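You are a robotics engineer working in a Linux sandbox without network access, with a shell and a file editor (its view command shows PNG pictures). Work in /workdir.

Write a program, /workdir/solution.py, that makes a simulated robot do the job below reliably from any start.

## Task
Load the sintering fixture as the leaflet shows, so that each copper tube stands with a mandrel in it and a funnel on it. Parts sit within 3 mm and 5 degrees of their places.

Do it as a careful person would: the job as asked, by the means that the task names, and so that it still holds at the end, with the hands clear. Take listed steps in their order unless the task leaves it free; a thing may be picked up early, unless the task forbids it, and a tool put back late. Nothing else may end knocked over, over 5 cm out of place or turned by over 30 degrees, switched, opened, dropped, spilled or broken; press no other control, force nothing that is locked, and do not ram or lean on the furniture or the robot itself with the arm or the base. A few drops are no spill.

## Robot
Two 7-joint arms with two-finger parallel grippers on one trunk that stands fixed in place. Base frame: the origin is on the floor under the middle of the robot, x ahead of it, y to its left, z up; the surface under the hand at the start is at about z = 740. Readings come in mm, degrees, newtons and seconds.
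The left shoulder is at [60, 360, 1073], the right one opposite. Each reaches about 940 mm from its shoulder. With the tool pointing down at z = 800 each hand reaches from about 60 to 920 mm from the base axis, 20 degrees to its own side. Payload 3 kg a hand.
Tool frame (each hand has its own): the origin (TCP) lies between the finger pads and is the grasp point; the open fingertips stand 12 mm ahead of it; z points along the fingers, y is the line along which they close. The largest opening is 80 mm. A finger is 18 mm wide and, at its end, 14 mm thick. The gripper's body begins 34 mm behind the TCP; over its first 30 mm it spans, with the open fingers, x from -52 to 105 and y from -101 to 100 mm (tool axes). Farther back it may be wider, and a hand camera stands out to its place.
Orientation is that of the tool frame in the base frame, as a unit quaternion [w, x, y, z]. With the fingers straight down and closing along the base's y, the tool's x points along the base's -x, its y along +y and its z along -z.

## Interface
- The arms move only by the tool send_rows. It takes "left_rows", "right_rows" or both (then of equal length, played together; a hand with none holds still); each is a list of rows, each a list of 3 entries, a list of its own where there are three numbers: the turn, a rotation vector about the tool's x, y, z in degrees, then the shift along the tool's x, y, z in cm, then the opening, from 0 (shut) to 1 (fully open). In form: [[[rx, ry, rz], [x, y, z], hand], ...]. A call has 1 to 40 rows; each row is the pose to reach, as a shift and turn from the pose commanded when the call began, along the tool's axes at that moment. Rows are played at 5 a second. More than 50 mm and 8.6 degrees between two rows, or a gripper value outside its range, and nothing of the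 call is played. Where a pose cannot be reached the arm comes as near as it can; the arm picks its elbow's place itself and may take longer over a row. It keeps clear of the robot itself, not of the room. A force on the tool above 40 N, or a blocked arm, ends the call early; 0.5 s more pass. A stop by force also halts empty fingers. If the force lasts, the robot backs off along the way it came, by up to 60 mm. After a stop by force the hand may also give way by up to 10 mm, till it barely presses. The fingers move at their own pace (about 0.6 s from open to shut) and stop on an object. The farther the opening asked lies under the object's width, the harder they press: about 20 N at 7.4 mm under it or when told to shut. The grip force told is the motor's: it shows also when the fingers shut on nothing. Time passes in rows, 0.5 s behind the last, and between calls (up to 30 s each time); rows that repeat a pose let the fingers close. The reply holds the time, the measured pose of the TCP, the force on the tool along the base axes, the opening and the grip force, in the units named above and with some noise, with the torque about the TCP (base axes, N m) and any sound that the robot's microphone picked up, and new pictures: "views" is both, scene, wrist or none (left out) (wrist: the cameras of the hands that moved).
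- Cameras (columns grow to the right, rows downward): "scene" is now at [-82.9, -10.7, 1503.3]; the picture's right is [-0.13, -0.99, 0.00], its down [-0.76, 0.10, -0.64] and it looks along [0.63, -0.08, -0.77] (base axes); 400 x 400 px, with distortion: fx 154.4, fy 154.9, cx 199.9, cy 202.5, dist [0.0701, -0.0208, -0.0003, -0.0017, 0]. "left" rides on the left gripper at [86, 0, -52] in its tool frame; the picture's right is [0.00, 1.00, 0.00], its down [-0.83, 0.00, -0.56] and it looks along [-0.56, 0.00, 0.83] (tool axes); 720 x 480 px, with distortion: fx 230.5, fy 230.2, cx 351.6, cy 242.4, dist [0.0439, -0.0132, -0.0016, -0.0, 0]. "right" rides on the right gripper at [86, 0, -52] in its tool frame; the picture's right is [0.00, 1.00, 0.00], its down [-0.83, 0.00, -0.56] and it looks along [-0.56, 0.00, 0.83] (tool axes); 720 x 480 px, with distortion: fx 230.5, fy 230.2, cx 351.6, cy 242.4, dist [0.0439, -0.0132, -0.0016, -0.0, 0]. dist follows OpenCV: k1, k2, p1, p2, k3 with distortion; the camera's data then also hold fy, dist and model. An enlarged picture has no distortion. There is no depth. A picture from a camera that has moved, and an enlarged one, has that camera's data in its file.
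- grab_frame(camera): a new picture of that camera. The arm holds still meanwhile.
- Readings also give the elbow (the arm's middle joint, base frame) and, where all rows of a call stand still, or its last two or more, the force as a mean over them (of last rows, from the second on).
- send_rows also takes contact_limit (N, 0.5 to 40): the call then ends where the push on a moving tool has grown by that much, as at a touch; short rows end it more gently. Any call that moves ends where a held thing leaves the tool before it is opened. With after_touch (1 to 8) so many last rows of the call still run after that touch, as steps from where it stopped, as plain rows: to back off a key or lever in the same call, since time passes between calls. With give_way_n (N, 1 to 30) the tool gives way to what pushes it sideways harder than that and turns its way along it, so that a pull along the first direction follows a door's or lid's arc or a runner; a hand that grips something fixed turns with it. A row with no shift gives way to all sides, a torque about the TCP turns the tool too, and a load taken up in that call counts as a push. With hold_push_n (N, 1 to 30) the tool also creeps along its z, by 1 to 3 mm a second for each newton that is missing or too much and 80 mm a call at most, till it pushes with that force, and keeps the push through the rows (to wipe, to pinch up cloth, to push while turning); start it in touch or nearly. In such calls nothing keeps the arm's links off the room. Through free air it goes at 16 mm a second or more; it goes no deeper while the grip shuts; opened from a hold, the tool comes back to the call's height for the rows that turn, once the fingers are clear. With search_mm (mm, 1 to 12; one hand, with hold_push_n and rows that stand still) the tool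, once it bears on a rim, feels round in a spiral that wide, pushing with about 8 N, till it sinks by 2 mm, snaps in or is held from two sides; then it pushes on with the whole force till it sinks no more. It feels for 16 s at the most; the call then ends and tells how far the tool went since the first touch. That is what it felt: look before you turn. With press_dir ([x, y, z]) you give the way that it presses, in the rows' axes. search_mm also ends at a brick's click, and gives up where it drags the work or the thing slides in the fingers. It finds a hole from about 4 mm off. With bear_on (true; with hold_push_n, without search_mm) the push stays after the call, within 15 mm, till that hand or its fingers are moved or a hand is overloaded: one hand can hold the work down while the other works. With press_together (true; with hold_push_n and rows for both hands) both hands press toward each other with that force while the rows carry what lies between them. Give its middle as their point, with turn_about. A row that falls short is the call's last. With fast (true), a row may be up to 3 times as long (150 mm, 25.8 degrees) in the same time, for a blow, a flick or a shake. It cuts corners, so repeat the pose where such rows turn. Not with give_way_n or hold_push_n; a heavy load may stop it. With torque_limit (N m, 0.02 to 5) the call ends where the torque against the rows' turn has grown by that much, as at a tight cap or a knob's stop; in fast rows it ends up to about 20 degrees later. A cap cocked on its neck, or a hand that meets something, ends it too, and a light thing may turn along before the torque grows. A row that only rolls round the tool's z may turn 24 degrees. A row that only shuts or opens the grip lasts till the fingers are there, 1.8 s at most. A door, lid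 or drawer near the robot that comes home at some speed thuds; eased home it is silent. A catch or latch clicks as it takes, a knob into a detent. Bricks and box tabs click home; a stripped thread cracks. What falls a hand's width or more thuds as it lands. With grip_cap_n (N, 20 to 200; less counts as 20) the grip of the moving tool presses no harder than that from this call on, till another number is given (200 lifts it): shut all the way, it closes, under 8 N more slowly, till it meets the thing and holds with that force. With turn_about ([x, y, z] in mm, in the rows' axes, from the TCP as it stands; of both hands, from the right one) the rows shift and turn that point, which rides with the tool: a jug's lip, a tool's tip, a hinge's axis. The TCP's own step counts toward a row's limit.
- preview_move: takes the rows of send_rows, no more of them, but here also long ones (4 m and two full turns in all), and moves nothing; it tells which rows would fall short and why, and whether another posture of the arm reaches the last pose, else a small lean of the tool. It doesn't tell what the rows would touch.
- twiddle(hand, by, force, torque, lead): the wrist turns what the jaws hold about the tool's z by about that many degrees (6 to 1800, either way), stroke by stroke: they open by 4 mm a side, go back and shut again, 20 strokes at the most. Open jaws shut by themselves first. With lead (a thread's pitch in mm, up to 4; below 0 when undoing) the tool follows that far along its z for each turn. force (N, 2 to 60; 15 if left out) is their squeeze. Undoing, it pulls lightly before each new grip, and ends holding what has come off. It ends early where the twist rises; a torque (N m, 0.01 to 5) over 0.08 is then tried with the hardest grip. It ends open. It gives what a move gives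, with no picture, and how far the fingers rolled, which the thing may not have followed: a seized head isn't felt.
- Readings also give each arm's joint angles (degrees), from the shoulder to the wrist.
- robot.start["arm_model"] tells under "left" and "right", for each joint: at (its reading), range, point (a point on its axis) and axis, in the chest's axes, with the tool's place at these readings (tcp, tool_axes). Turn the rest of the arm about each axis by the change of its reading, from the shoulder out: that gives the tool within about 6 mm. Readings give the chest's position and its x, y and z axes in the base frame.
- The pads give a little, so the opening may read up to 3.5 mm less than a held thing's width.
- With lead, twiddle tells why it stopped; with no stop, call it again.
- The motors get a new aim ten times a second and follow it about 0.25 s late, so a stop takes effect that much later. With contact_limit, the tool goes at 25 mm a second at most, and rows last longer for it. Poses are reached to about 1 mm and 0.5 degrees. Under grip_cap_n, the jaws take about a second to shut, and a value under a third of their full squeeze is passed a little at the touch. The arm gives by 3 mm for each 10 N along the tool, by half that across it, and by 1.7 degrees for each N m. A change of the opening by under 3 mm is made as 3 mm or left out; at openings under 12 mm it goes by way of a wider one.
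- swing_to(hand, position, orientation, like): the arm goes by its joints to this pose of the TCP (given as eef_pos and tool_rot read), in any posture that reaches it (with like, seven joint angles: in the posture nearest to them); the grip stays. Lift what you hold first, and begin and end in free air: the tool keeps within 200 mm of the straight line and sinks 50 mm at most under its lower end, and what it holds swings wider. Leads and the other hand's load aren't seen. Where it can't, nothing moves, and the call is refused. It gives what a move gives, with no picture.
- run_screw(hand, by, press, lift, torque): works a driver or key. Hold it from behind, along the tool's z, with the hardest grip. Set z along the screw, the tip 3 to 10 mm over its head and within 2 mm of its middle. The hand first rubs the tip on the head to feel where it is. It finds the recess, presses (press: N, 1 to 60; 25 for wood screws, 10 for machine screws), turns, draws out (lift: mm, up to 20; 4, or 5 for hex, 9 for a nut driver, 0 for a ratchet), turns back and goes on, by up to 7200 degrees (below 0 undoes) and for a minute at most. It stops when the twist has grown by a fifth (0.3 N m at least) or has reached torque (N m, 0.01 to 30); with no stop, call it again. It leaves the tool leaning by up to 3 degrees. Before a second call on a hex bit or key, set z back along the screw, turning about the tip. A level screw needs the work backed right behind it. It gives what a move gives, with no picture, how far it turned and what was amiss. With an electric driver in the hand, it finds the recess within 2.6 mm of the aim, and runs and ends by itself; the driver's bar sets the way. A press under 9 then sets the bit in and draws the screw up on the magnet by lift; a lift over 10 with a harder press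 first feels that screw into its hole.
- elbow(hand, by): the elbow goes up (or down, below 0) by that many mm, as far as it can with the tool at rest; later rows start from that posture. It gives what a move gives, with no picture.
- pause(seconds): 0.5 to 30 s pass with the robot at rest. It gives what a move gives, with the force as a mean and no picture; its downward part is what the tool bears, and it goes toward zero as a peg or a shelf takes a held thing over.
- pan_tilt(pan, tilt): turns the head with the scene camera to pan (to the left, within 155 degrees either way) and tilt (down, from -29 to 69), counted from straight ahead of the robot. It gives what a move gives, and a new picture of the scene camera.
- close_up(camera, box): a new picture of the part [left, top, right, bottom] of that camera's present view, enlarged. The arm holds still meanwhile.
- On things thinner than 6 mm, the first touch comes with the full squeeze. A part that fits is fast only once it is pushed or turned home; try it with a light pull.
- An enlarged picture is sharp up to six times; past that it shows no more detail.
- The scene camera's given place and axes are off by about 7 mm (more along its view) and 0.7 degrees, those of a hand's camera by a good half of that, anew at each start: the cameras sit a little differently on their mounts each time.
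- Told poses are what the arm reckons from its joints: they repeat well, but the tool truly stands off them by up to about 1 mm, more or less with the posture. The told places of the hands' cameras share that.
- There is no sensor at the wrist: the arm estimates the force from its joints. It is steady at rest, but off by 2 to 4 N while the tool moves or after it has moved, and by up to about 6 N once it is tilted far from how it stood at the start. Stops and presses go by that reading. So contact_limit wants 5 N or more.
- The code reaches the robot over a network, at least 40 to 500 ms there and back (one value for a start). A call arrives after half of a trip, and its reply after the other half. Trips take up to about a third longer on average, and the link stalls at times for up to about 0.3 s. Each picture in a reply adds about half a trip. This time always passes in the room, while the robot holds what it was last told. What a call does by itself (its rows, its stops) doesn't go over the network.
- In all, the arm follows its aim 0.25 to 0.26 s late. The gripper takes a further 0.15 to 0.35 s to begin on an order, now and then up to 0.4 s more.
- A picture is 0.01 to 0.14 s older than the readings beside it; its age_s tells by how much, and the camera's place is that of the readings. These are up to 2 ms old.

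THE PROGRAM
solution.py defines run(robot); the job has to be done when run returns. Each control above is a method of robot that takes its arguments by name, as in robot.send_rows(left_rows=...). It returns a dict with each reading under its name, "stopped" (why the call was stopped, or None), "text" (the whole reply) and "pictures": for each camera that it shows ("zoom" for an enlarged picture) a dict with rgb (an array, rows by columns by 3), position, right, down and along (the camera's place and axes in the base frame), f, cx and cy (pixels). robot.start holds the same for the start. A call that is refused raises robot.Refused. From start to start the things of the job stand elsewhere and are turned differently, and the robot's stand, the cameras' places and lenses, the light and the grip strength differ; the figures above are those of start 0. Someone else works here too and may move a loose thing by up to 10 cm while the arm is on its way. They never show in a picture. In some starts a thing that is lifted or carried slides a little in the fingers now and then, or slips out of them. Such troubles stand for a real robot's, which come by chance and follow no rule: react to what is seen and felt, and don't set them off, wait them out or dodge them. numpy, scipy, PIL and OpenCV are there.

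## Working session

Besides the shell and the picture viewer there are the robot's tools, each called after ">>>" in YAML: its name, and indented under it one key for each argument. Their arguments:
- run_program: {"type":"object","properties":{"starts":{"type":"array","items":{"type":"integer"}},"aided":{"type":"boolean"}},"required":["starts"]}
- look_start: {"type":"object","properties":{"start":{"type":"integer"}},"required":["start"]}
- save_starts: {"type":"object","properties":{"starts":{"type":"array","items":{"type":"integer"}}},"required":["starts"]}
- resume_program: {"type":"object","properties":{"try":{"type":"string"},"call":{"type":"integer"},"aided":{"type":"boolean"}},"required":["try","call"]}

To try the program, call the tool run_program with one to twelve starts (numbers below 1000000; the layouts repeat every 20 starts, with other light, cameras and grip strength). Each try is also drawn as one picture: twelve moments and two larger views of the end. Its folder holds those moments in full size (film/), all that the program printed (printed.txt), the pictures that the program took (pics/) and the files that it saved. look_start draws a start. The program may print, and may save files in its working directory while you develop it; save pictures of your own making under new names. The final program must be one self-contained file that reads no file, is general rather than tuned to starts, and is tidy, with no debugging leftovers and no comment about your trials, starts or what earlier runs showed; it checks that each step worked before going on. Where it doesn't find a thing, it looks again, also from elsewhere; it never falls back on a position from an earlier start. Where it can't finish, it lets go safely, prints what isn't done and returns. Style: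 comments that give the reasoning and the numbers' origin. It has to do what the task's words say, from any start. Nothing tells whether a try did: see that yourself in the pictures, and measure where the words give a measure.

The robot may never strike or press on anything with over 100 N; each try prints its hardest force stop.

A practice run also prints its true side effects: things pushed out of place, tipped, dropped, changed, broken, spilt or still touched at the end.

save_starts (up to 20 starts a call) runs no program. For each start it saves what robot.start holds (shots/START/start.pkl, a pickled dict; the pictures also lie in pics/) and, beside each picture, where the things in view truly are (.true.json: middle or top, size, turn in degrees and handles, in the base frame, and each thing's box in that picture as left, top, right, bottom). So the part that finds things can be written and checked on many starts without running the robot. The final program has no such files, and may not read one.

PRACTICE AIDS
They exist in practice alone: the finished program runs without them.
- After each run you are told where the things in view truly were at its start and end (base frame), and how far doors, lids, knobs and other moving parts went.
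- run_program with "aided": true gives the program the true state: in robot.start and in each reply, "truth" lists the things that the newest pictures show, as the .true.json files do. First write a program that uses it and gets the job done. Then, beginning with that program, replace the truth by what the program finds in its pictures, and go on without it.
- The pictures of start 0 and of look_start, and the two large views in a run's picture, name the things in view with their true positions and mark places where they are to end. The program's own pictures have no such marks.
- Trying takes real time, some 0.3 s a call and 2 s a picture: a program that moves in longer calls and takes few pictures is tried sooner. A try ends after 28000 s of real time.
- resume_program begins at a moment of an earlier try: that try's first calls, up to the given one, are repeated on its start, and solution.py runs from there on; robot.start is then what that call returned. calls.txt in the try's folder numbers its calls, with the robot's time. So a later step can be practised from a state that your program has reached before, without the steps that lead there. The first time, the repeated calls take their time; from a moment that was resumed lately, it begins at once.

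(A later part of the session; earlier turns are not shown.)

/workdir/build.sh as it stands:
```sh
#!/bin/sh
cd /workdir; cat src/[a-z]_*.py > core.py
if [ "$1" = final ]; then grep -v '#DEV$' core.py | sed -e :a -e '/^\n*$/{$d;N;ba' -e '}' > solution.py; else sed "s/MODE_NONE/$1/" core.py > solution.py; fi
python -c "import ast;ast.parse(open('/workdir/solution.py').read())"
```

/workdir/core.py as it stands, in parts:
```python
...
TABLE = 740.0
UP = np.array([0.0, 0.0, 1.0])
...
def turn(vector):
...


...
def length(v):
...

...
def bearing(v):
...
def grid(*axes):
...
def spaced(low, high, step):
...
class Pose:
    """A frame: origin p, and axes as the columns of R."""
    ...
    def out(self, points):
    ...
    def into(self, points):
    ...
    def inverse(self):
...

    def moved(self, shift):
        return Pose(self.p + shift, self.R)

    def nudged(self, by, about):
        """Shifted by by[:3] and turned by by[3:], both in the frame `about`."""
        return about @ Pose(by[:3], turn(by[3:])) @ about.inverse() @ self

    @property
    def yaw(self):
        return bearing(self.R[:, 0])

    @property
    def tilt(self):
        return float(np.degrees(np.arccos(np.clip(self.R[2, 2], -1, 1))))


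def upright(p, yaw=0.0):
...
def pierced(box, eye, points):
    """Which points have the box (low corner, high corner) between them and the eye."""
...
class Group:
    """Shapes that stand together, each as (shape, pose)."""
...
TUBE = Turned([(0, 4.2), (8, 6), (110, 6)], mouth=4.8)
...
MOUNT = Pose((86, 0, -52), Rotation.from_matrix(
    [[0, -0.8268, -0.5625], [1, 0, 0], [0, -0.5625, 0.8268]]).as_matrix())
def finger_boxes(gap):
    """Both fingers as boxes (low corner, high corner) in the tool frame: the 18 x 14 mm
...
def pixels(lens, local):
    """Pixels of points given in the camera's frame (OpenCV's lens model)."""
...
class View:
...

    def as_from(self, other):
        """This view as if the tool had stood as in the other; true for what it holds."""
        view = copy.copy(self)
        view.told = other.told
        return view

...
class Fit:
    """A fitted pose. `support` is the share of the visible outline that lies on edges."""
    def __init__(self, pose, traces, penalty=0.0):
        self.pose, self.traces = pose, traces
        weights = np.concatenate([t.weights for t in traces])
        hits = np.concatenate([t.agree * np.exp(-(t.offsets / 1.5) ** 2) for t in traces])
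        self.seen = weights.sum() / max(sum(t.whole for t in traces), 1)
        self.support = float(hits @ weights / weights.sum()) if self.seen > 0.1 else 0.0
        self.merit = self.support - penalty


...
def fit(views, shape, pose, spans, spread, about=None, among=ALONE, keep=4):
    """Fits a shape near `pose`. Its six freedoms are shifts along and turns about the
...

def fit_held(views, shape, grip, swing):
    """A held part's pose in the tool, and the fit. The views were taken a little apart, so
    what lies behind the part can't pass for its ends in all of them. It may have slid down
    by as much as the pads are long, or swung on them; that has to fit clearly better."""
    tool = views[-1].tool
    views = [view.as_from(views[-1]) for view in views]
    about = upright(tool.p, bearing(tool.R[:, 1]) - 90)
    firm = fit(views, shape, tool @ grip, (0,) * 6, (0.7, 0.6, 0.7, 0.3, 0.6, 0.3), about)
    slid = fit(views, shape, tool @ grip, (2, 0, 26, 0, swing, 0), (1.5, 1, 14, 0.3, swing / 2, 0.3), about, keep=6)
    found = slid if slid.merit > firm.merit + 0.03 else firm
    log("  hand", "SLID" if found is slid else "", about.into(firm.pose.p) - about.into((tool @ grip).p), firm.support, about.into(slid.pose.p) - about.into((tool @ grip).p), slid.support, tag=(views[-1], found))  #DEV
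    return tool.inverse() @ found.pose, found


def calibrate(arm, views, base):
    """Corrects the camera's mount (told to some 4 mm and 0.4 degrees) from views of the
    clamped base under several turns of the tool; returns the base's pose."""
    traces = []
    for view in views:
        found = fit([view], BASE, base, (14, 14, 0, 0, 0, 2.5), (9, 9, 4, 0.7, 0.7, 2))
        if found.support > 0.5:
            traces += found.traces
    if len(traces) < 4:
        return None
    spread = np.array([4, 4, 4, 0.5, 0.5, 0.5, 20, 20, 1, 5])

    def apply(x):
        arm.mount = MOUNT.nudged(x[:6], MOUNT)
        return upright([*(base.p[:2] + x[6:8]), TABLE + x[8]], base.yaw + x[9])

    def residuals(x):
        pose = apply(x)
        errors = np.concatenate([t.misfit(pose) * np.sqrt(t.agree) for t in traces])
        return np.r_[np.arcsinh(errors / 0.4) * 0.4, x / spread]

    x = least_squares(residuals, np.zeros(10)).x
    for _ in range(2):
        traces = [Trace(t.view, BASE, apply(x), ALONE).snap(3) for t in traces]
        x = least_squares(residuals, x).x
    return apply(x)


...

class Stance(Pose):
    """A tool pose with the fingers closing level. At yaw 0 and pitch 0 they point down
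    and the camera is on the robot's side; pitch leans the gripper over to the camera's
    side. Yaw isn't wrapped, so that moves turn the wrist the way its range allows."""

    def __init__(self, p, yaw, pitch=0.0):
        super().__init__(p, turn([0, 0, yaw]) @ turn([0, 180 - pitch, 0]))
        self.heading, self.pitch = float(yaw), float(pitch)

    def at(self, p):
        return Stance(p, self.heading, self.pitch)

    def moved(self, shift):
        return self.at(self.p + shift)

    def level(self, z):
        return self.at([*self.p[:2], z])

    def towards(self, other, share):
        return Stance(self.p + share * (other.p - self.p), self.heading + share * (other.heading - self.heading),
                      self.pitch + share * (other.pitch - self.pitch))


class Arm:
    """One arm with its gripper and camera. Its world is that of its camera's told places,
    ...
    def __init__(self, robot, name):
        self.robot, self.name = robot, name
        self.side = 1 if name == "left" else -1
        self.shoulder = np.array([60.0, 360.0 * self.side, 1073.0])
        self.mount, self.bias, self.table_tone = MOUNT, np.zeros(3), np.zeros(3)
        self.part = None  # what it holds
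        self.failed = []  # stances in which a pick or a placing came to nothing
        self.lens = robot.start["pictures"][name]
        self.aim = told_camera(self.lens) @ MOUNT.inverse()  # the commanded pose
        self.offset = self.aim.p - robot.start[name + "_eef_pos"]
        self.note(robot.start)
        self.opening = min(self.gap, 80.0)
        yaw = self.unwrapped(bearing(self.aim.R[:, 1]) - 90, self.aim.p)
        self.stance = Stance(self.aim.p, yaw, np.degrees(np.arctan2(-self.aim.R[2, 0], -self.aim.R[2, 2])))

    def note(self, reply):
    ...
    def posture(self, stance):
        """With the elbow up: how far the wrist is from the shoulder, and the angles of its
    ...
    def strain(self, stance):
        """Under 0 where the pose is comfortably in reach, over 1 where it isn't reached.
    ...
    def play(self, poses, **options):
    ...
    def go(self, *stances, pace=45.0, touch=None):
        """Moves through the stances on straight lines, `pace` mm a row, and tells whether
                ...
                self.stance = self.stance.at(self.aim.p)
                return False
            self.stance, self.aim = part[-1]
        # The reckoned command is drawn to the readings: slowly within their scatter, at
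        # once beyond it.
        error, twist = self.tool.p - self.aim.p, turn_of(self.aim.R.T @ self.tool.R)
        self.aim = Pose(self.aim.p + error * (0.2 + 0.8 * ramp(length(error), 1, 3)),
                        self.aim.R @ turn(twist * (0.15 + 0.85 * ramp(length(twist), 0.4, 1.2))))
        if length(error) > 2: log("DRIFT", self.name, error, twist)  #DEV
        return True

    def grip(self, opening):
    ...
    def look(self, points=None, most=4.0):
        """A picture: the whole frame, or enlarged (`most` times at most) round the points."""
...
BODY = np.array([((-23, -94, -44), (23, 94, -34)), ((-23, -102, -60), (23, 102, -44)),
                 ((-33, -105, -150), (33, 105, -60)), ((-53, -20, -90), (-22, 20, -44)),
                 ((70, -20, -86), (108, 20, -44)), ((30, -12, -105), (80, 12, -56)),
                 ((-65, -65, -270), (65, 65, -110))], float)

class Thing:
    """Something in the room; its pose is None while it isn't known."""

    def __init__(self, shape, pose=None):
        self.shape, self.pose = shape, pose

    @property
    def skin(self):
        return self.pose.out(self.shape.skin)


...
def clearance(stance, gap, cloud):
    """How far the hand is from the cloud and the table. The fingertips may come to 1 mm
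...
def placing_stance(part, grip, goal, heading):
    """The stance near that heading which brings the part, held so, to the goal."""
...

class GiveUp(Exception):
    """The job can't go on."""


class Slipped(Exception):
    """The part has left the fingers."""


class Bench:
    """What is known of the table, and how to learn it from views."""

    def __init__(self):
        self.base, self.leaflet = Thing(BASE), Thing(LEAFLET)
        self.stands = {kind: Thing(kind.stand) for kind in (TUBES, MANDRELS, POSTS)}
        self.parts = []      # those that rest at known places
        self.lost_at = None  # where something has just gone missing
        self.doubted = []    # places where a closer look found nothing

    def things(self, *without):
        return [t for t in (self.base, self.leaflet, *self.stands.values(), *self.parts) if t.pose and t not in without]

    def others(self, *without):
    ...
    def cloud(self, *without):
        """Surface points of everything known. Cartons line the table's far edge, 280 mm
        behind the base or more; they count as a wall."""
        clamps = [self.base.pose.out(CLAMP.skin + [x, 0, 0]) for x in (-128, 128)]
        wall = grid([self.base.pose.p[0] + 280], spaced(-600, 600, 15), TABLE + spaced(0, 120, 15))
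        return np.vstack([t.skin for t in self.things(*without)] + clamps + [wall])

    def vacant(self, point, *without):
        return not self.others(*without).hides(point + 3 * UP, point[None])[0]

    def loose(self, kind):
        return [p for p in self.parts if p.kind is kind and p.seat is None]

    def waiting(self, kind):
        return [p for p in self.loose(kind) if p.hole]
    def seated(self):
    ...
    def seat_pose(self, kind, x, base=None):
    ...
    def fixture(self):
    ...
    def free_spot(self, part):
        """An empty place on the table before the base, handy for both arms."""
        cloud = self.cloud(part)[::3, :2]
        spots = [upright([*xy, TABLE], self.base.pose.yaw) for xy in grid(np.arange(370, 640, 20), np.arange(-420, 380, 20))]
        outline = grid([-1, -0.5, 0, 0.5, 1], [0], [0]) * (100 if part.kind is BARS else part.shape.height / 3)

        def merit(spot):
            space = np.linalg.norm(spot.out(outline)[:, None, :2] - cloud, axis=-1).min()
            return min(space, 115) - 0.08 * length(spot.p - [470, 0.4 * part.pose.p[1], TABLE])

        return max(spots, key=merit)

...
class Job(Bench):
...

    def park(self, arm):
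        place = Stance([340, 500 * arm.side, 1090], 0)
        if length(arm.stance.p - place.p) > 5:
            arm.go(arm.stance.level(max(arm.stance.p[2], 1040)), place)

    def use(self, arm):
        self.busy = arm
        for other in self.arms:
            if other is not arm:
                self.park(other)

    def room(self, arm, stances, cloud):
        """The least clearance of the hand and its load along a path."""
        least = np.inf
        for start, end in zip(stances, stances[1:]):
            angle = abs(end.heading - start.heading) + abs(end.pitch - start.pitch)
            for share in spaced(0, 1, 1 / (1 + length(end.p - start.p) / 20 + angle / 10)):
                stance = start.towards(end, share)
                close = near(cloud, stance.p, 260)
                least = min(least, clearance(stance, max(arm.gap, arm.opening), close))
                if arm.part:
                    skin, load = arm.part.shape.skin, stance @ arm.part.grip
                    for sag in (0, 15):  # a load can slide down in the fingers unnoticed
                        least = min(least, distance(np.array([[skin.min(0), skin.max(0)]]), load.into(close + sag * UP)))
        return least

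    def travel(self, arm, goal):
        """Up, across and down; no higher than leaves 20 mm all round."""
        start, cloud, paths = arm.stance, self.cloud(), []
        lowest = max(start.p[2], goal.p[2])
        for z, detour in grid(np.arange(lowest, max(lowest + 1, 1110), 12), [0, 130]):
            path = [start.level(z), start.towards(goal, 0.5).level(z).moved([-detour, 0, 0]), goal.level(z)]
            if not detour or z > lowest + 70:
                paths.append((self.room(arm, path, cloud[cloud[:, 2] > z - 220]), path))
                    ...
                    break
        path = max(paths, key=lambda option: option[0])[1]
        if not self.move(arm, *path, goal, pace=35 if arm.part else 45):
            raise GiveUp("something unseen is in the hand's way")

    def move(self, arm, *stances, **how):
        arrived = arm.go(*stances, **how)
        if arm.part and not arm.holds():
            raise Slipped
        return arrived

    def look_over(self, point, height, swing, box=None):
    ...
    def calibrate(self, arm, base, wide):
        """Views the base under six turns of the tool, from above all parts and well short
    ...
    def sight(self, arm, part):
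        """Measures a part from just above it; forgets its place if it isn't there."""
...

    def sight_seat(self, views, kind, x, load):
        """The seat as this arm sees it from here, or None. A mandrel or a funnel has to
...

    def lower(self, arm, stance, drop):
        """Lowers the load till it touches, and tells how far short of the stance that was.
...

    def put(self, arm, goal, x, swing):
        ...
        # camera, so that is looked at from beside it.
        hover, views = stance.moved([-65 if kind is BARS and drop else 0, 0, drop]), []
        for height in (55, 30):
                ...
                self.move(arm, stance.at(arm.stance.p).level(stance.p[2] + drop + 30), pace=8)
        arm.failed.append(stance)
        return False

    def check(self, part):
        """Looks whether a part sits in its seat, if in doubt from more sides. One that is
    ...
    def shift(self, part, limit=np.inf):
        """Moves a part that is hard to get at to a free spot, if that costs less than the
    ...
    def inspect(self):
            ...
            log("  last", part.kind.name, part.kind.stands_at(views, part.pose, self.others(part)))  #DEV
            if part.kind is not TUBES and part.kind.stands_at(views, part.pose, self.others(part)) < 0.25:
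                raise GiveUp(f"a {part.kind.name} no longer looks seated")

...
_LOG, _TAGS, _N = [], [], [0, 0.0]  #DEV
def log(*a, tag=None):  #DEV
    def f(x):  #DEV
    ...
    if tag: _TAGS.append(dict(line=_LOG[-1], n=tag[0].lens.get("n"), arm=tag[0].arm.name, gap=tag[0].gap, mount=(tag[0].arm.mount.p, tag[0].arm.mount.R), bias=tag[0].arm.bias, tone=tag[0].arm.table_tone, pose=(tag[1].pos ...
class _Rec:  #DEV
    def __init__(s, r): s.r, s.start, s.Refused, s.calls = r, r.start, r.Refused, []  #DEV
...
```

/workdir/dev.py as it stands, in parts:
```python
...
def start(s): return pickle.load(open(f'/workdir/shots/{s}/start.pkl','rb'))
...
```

View /workdir/v.png

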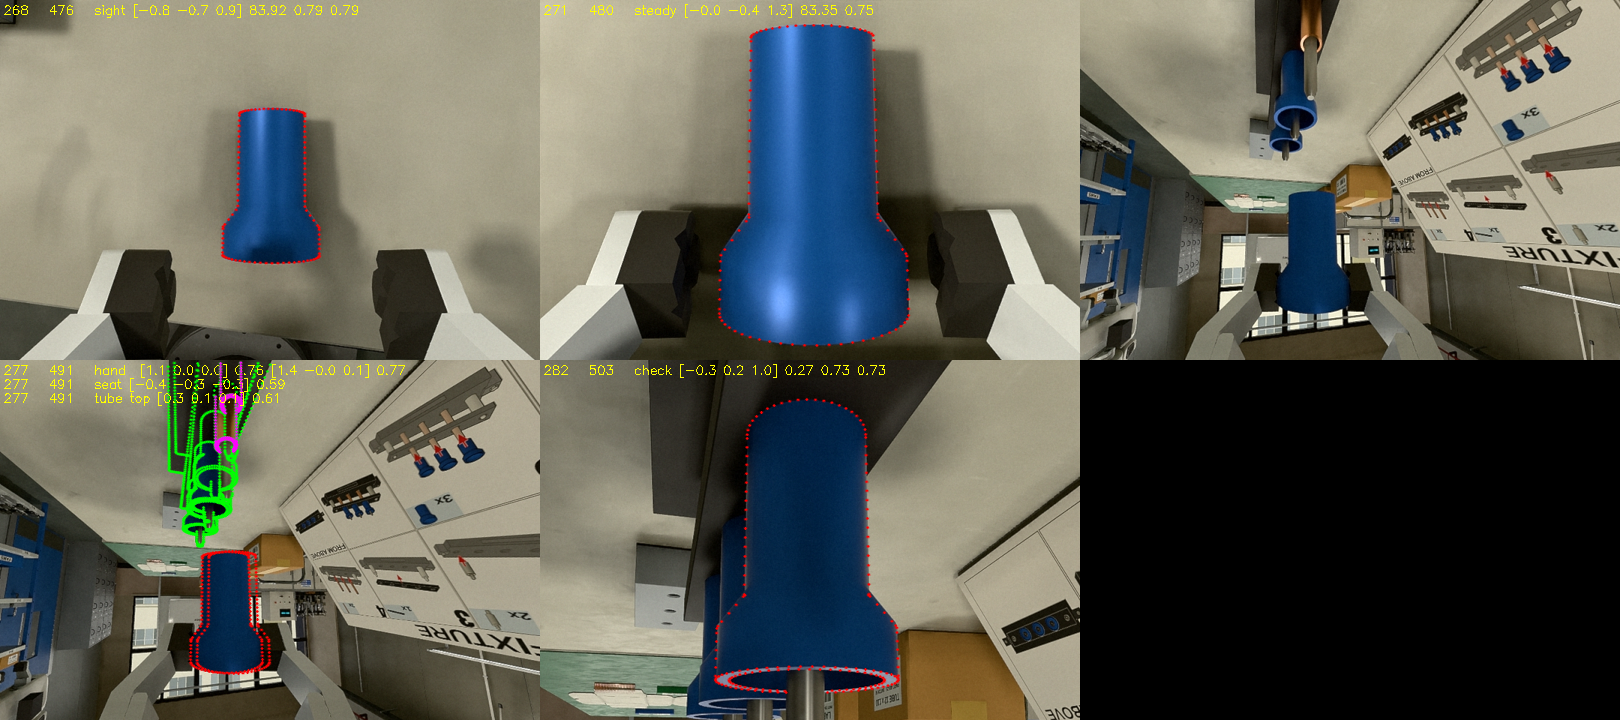

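```bash
cd /workdir; cat > ed.py <<'E'
def sub(f,a,b):
    f='/workdir/src/'+f; s=open(f).read(); assert s.count(a)==1,(f,a,s.count(a)); open(f,'w').write(s.replace(a,b))
def between(f,a,b,new):
    f='/workdir/src/'+f; s=open(f).read(); assert s.count(a)==1,(f,a,s.count(a)); i=s.index(a); j=s.index(b,i); open(f,'w').write(s[:i]+new+s[j:])
E
python - <<'E'
from ed import *
# vision
between('b_vision.py','    def as_from(self','    @property\n    def tool','''    def as_from(self, told):
        """This view as if the tool had stood there."""
        view = copy.copy(self)
        view.told = told
        return view

''')
sub('b_vision.py','''if self.seen > 0.1 else 0.0''','''if weights.sum() > 8 else 0.0''')
between('b_vision.py','def fit_held(','def calibrate(','''def fit_held(own, side, shape, grip, swing, among):
    """A held part's pose in the tool, and the fit. The hand's own views were taken a little
    apart, so what lies behind the part can't pass for its ends in both. Even so they hardly
    tell a slide from a swing; the other hand's view from the side does. The part may have slid
    by as much as the pads are long, or swung on them; that has to fit clearly better."""
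    tool = own[-1].tool
    views = [view.as_from(own[-1].told) for view in own] + [side]
    about = upright(tool.p, bearing(tool.R[:, 1]) - 90)
    firm = fit(views, shape, tool @ grip, (0,) * 6, (0.7, 0.6, 0.7, 0.3, 0.6, 0.3), about, among)
    slid = fit(views, shape, tool @ grip, (2, 0, 26, 0, swing, 0), (1.5, 1, 14, 0.3, swing / 2, 0.3), about, among, 6)
    found = slid if slid.merit > firm.merit + 0.03 else firm
    log("  hand", "SLID" if found is slid else "", about.into(firm.pose.p) - about.into((tool @ grip).p), firm.support, about.into(slid.pose.p) - about.into((tool @ grip).p), slid.support, np.array([Fit(found.pose, [t]).support * 100 for t in found.traces]), tag=(own[-1], found), side=side)  #DEV
    return tool.inverse() @ found.pose, found


''')
# arm
sub('d_arm.py','''class Stance(Pose):''','''class GiveUp(Exception):
    """The job can't go on."""


class FellShort(GiveUp):
    """A joint has come to its end on the way to a pose."""


class Stance(Pose):''')
sub('f_job.py','''class GiveUp(Exception):
    """The job can't go on."""


''','')
sub('d_arm.py','''        self.opening = min(self.gap, 80.0)
''','''        self.opening = min(self.gap, 80.0)
        # At rest it is clear of the other arm's work, with its camera on the fixture.
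        self.rest = Stance([340, 500 * self.side, 1090], -45 * self.side, 20)
''')
sub('d_arm.py','''        if length(error) > 2: log("DRIFT", self.name, error, twist)  #DEV
        return True
''','''        if length(error) > 4: log("DRIFT", self.name, error, twist)  #DEV
        if length(error) > 12 or length(twist) > 5:
            raise FellShort("an arm can't reach a pose")
        return True

    def unwind(self):
        """Rises, and swings to its rest in the posture that it had at the start."""
        self.play([self.aim.moved(rise * UP) for rise in spaced(0, max(1080 - self.aim.p[2], 1), 25)])
        x, y, z, w = Rotation.from_matrix(self.rest.R).as_quat()
        self.note(self.robot.swing_to(hand=self.name, position=(self.rest.p - self.offset).tolist(), orientation=[w, x, y, z],
                                      like=list(self.robot.start[self.name + "_joint angles"])))
        self.stance, self.aim = self.rest, self.tool
''')
# plan: the hand as something that hides
sub('e_plan.py','''class Thing:''','''class Hand:
    """A hand as a shape that stands in another camera's sight."""

    def __init__(self, gap):
        self.boxes = np.vstack([finger_boxes(gap + 1), BODY])

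    def hides(self, eye, points):
        if length(eye - MOUNT.p) < 50:  # its own camera's views allow for it by themselves
            return np.zeros(len(points), bool)
        return np.any([pierced(box, eye, points) for box in self.boxes], axis=0)


class Thing:''')
# job
between('f_job.py','    def vacant(self','    def loose(self','''    def vacant(self, point, *without):
        """Whether a point is over the table and in no known thing."""
        dx, dy, _ = point - self.base.pose.p
        on_table = -self.FRONT < dx < self.BACK and abs(dy) < self.SIDES
        return on_table and not self.others(*without).hides(point + 3 * UP, point[None])[0]

''')
sub('f_job.py','''    """What is known of the table, and how to learn it from views."""
''','''    """What is known of the table, and how to learn it from views."""

    # From the clamped base to the table's near edge, its ends, and the cartons at its back.
    FRONT, SIDES, BACK = 270, 650, 280
''')
sub('f_job.py','''        """Surface points of everything known. Cartons line the table's far edge, 280 mm
        behind the base or more; they count as a wall."""''','''        """Surface points of everything known. The cartons count as a wall."""''')
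sub('f_job.py','''[self.base.pose.p[0] + 280], spaced(-600, 600, 15)''','''[self.base.pose.p[0] + self.BACK], spaced(-700, 700, 15)''')
sub('f_job.py','''        spots = [upright([*xy, TABLE], self.base.pose.yaw) for xy in grid(np.arange(370, 640, 20), np.arange(-420, 380, 20))]
''','''        shifts = grid(np.arange(55 - self.FRONT, -90, 20), np.arange(-440, 440, 20), [0])
        spots = [self.base.pose.moved(shift) for shift in shifts if self.base.pose.p[0] + shift[0] > 400]
''')
sub('f_job.py','''length(spot.p - [470, 0.4 * part.pose.p[1], TABLE])''','''length(spot.p - [520, 0.4 * part.pose.p[1], TABLE])''')
between('f_job.py','    def park(self','    def use(self','''    def park(self, arm):
        if length(arm.stance.p - arm.rest.p) > 5:
            try:
                arm.go(arm.stance.level(max(arm.stance.p[2], 1040)), arm.rest)
            except FellShort:
                arm.unwind()

''')
sub('f_job.py','''        """The least clearance of the hand and its load along a path."""''','''        """The least clearance of the hand and its load along a path; little if it is hard to reach."""''')
sub('f_job.py','''                least = min(least, clearance(stance, max(arm.gap, arm.opening), close))
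''','''                least = min(least, clearance(stance, max(arm.gap, arm.opening), close), max(5, 25 + 50 * (1.1 - arm.strain(stance))))
''')
sub('f_job.py','''    def travel(self, arm, goal):''','''    def travel(self, arm, goal, again=True):''')
sub('f_job.py','''        if not self.move(arm, *path, goal, pace=35 if arm.part else 45):
            raise GiveUp("something unseen is in the hand's way")
''','''        try:
            if not self.move(arm, *path, goal, pace=35 if arm.part else 45):
                raise GiveUp("something unseen is in the hand's way")
        except FellShort:
            if not again:
                raise
            arm.unwind()
            self.travel(arm, goal, again=False)
''')
between('f_job.py','    def sight_seat(','    def lower(','''    def sight_base(self, own, side, among):
        """The base's pose as the working arm sees it from here, or None; and the other
        hand's view, shifted by the mm or two that it needs to agree."""
        seen = fit(own, self.fixture(), self.base.pose, (0,) * 6, (1, 1, 0.3, 0, 0, 0.15), among=among)
        afar = fit([side], self.fixture(), seen.pose, (0, 5, 5, 0, 0, 0), (0.5, 3, 3, 0, 0, 0),
                   side.camera @ Pose(R=turn([0, -90, 0])), among)
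        log("  seat", seen.pose.p - self.base.pose.p, seen.support, afar.pose.p - seen.pose.p, afar.support, tag=(own[-1], seen))  #DEV
        if afar.support > 0.3:
            side = side.as_from(side.told.moved(seen.pose.p - afar.pose.p))
        return seen.pose if seen.support > 0.3 else None, side

    def sight_seat(self, views, kind, x, base, among):
        """A mandrel or a funnel has to meet the top of its tube, which has a mm of play."""
        seat = self.seat_pose(kind, x, base)
        if kind in (MANDRELS, FUNNELS):
            tube = self.seat_pose(TUBES, x, base)
            others = self.others(*(p for p in self.seated() if p.kind is TUBES and p.seat == x))
            found = fit(views, TUBE, tube, (0,) * 6, (0.2, 0.2, 0.2, 0.5, 0.5, 0), among=Group(others.members + among.members))
            lean = found.pose.out(TUBE.height * UP) - tube.out(TUBE.height * UP)
            log("  tube top", lean, found.support, tag=(views[1], found))  #DEV
            if found.support > 0.4:
                seat = seat.moved(0.7 * lean * [1, 1, 0])
        return seat

''')
between('f_job.py','''        hover, views = stance.moved(''','''        arm.failed.append(stance)
        return False

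    def check''','''        hover, own = stance.moved([-65 if kind is BARS and drop else 0, 0, drop]), []
        for height in (55, 30):
            self.travel(arm, hover.moved(height * UP))
            load = (arm.tool @ part.grip).out(part.shape.skin)
            box = np.vstack([load, load - 25 * UP, goal.out(grid([-55, 55], [-35, 35], [drop]))])
            own.append(arm.look(box))
        side = self.arms[arm is self.arms[0]].look(box)
        hand = (Hand(arm.gap), own[-1].tool)
        carried = Group([hand] + [(part.shape, view.tool @ part.grip) for view in own])
        base, side = self.sight_base(own, side, carried)
        grip, found = fit_held(own, side, part.shape, part.grip, swing, Group([hand]))
        if found.support > 0.4 and (base or x is None):
            part.grip = grip
            if x is not None:
                goal = self.sight_seat([*own, side], kind, x, base, carried)
            stance = placing_stance(part, grip, goal, stance.heading)
            # Under 8 mm short it is well into its hole, and slides the rest by itself.
            if -5 < self.lower(arm, stance, drop) < 8:
                return True
            self.move(arm, stance.at(arm.stance.p).level(stance.p[2] + drop + 30), pace=8)
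''')
sub('f_job.py','if part.kind is not TUBES and part.kind.stands_at','if part.kind.stands_at')
sub('z_dev.py','def log(*a, tag=None):','def log(*a, tag=None, side=None):')
sub('z_dev.py','''class _Rec:''','''    if side: _TAGS[-1]["side"] = dict(n=side.lens.get("n"), arm=side.arm.name, gap=side.gap, mount=(side.arm.mount.p, side.arm.mount.R), bias=side.arm.bias, tone=side.arm.table_tone, told=(side.told.p, side.told.R), uv=tag[1].traces[-1].uv); _TAGS[-1]["uv"] = tag[1].traces[1].uv  #DEV
class _Rec:''')
E
sh build.sh SLIDE; python - <<'E'
import dev
from core import *
class R: pass
r=R(); r.start=dev.start(0)
for h in('left','right'):
    a=Arm(r,h); print(np.round(a.posture(a.rest)),a.strain(a.rest),[pixels(a.lens,(a.rest@MOUNT).into(p)).round() for p in([560,50,900],[760,-50,900],[660,-150,780],[500,300*a.side,780],[500,-300*a.side,780])])
print((Pose(R=turn([0,-90,0]))).R.round())
E
```

```text
[299. -22.  67. -91.] -0.6571976140620402 [array([287., 307.]), array([324., 330.]), array([286., 296.]), array([338., 213.]), array([223., 295.])]
[299.  22.  67.  91.] -0.6571976140620402 [array([436., 317.]), array([359., 324.]), array([359., 266.]), array([365., 213.]), array([480., 295.])]
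[[ 0. -0. -1.]
 [ 0.  1. -0.]
 [ 1.  0.  0.]]
```

```bash
cd /workdir && ls && wc -l src/*.py && cat build.sh && cat lg.sh
```

```text
base2.py
base_dev.py
build.sh
cal.pkl
core.py
dev.py
ds.py
ed.py
fit0.py
fit1.py
fr.py
lg.sh
off.py
pics
replay.py
runs
rv.py
sheet.py
shots
solution.py
src
src_v1
start0
t1.py
t10.py
t11.py
t12.py
t13.py
t14.py
t15.py
t16.py
t17.py
t18.py
t19.py
t2.py
t3.py
t4.py
t5.py
t6.py
t7.py
t8.py
t9.py
v.png
v2.png
x.pkl
  287 src/a_geometry.py
  306 src/b_vision.py
  123 src/c_survey.py
  171 src/d_arm.py
  193 src/e_plan.py
  583 src/f_job.py
   36 src/z_dev.py
 1699 total
#!/bin/sh
cd /workdir; cat src/[a-z]_*.py > core.py
if [ "$1" = final ]; then grep -v '#DEV$' core.py | sed -e :a -e '/^\n*$/{$d;N;ba' -e '}' > solution.py; else sed "s/MODE_NONE/$1/" core.py > solution.py; fi
python -c "import ast;ast.parse(open('/workdir/solution.py').read())"
#!/bin/sh
# lg.sh run from to
grep -v "stand?\|loose?\|still?\| cal \|DRIFT\| seat \|  stand \|tube top\|  last" runs/$1/log.txt | awk -v a=${2:-0} -v b=${3:-9999} '$1>=a && $1<=b' | awk '{$2=""; print}' | cut -c1-120
```

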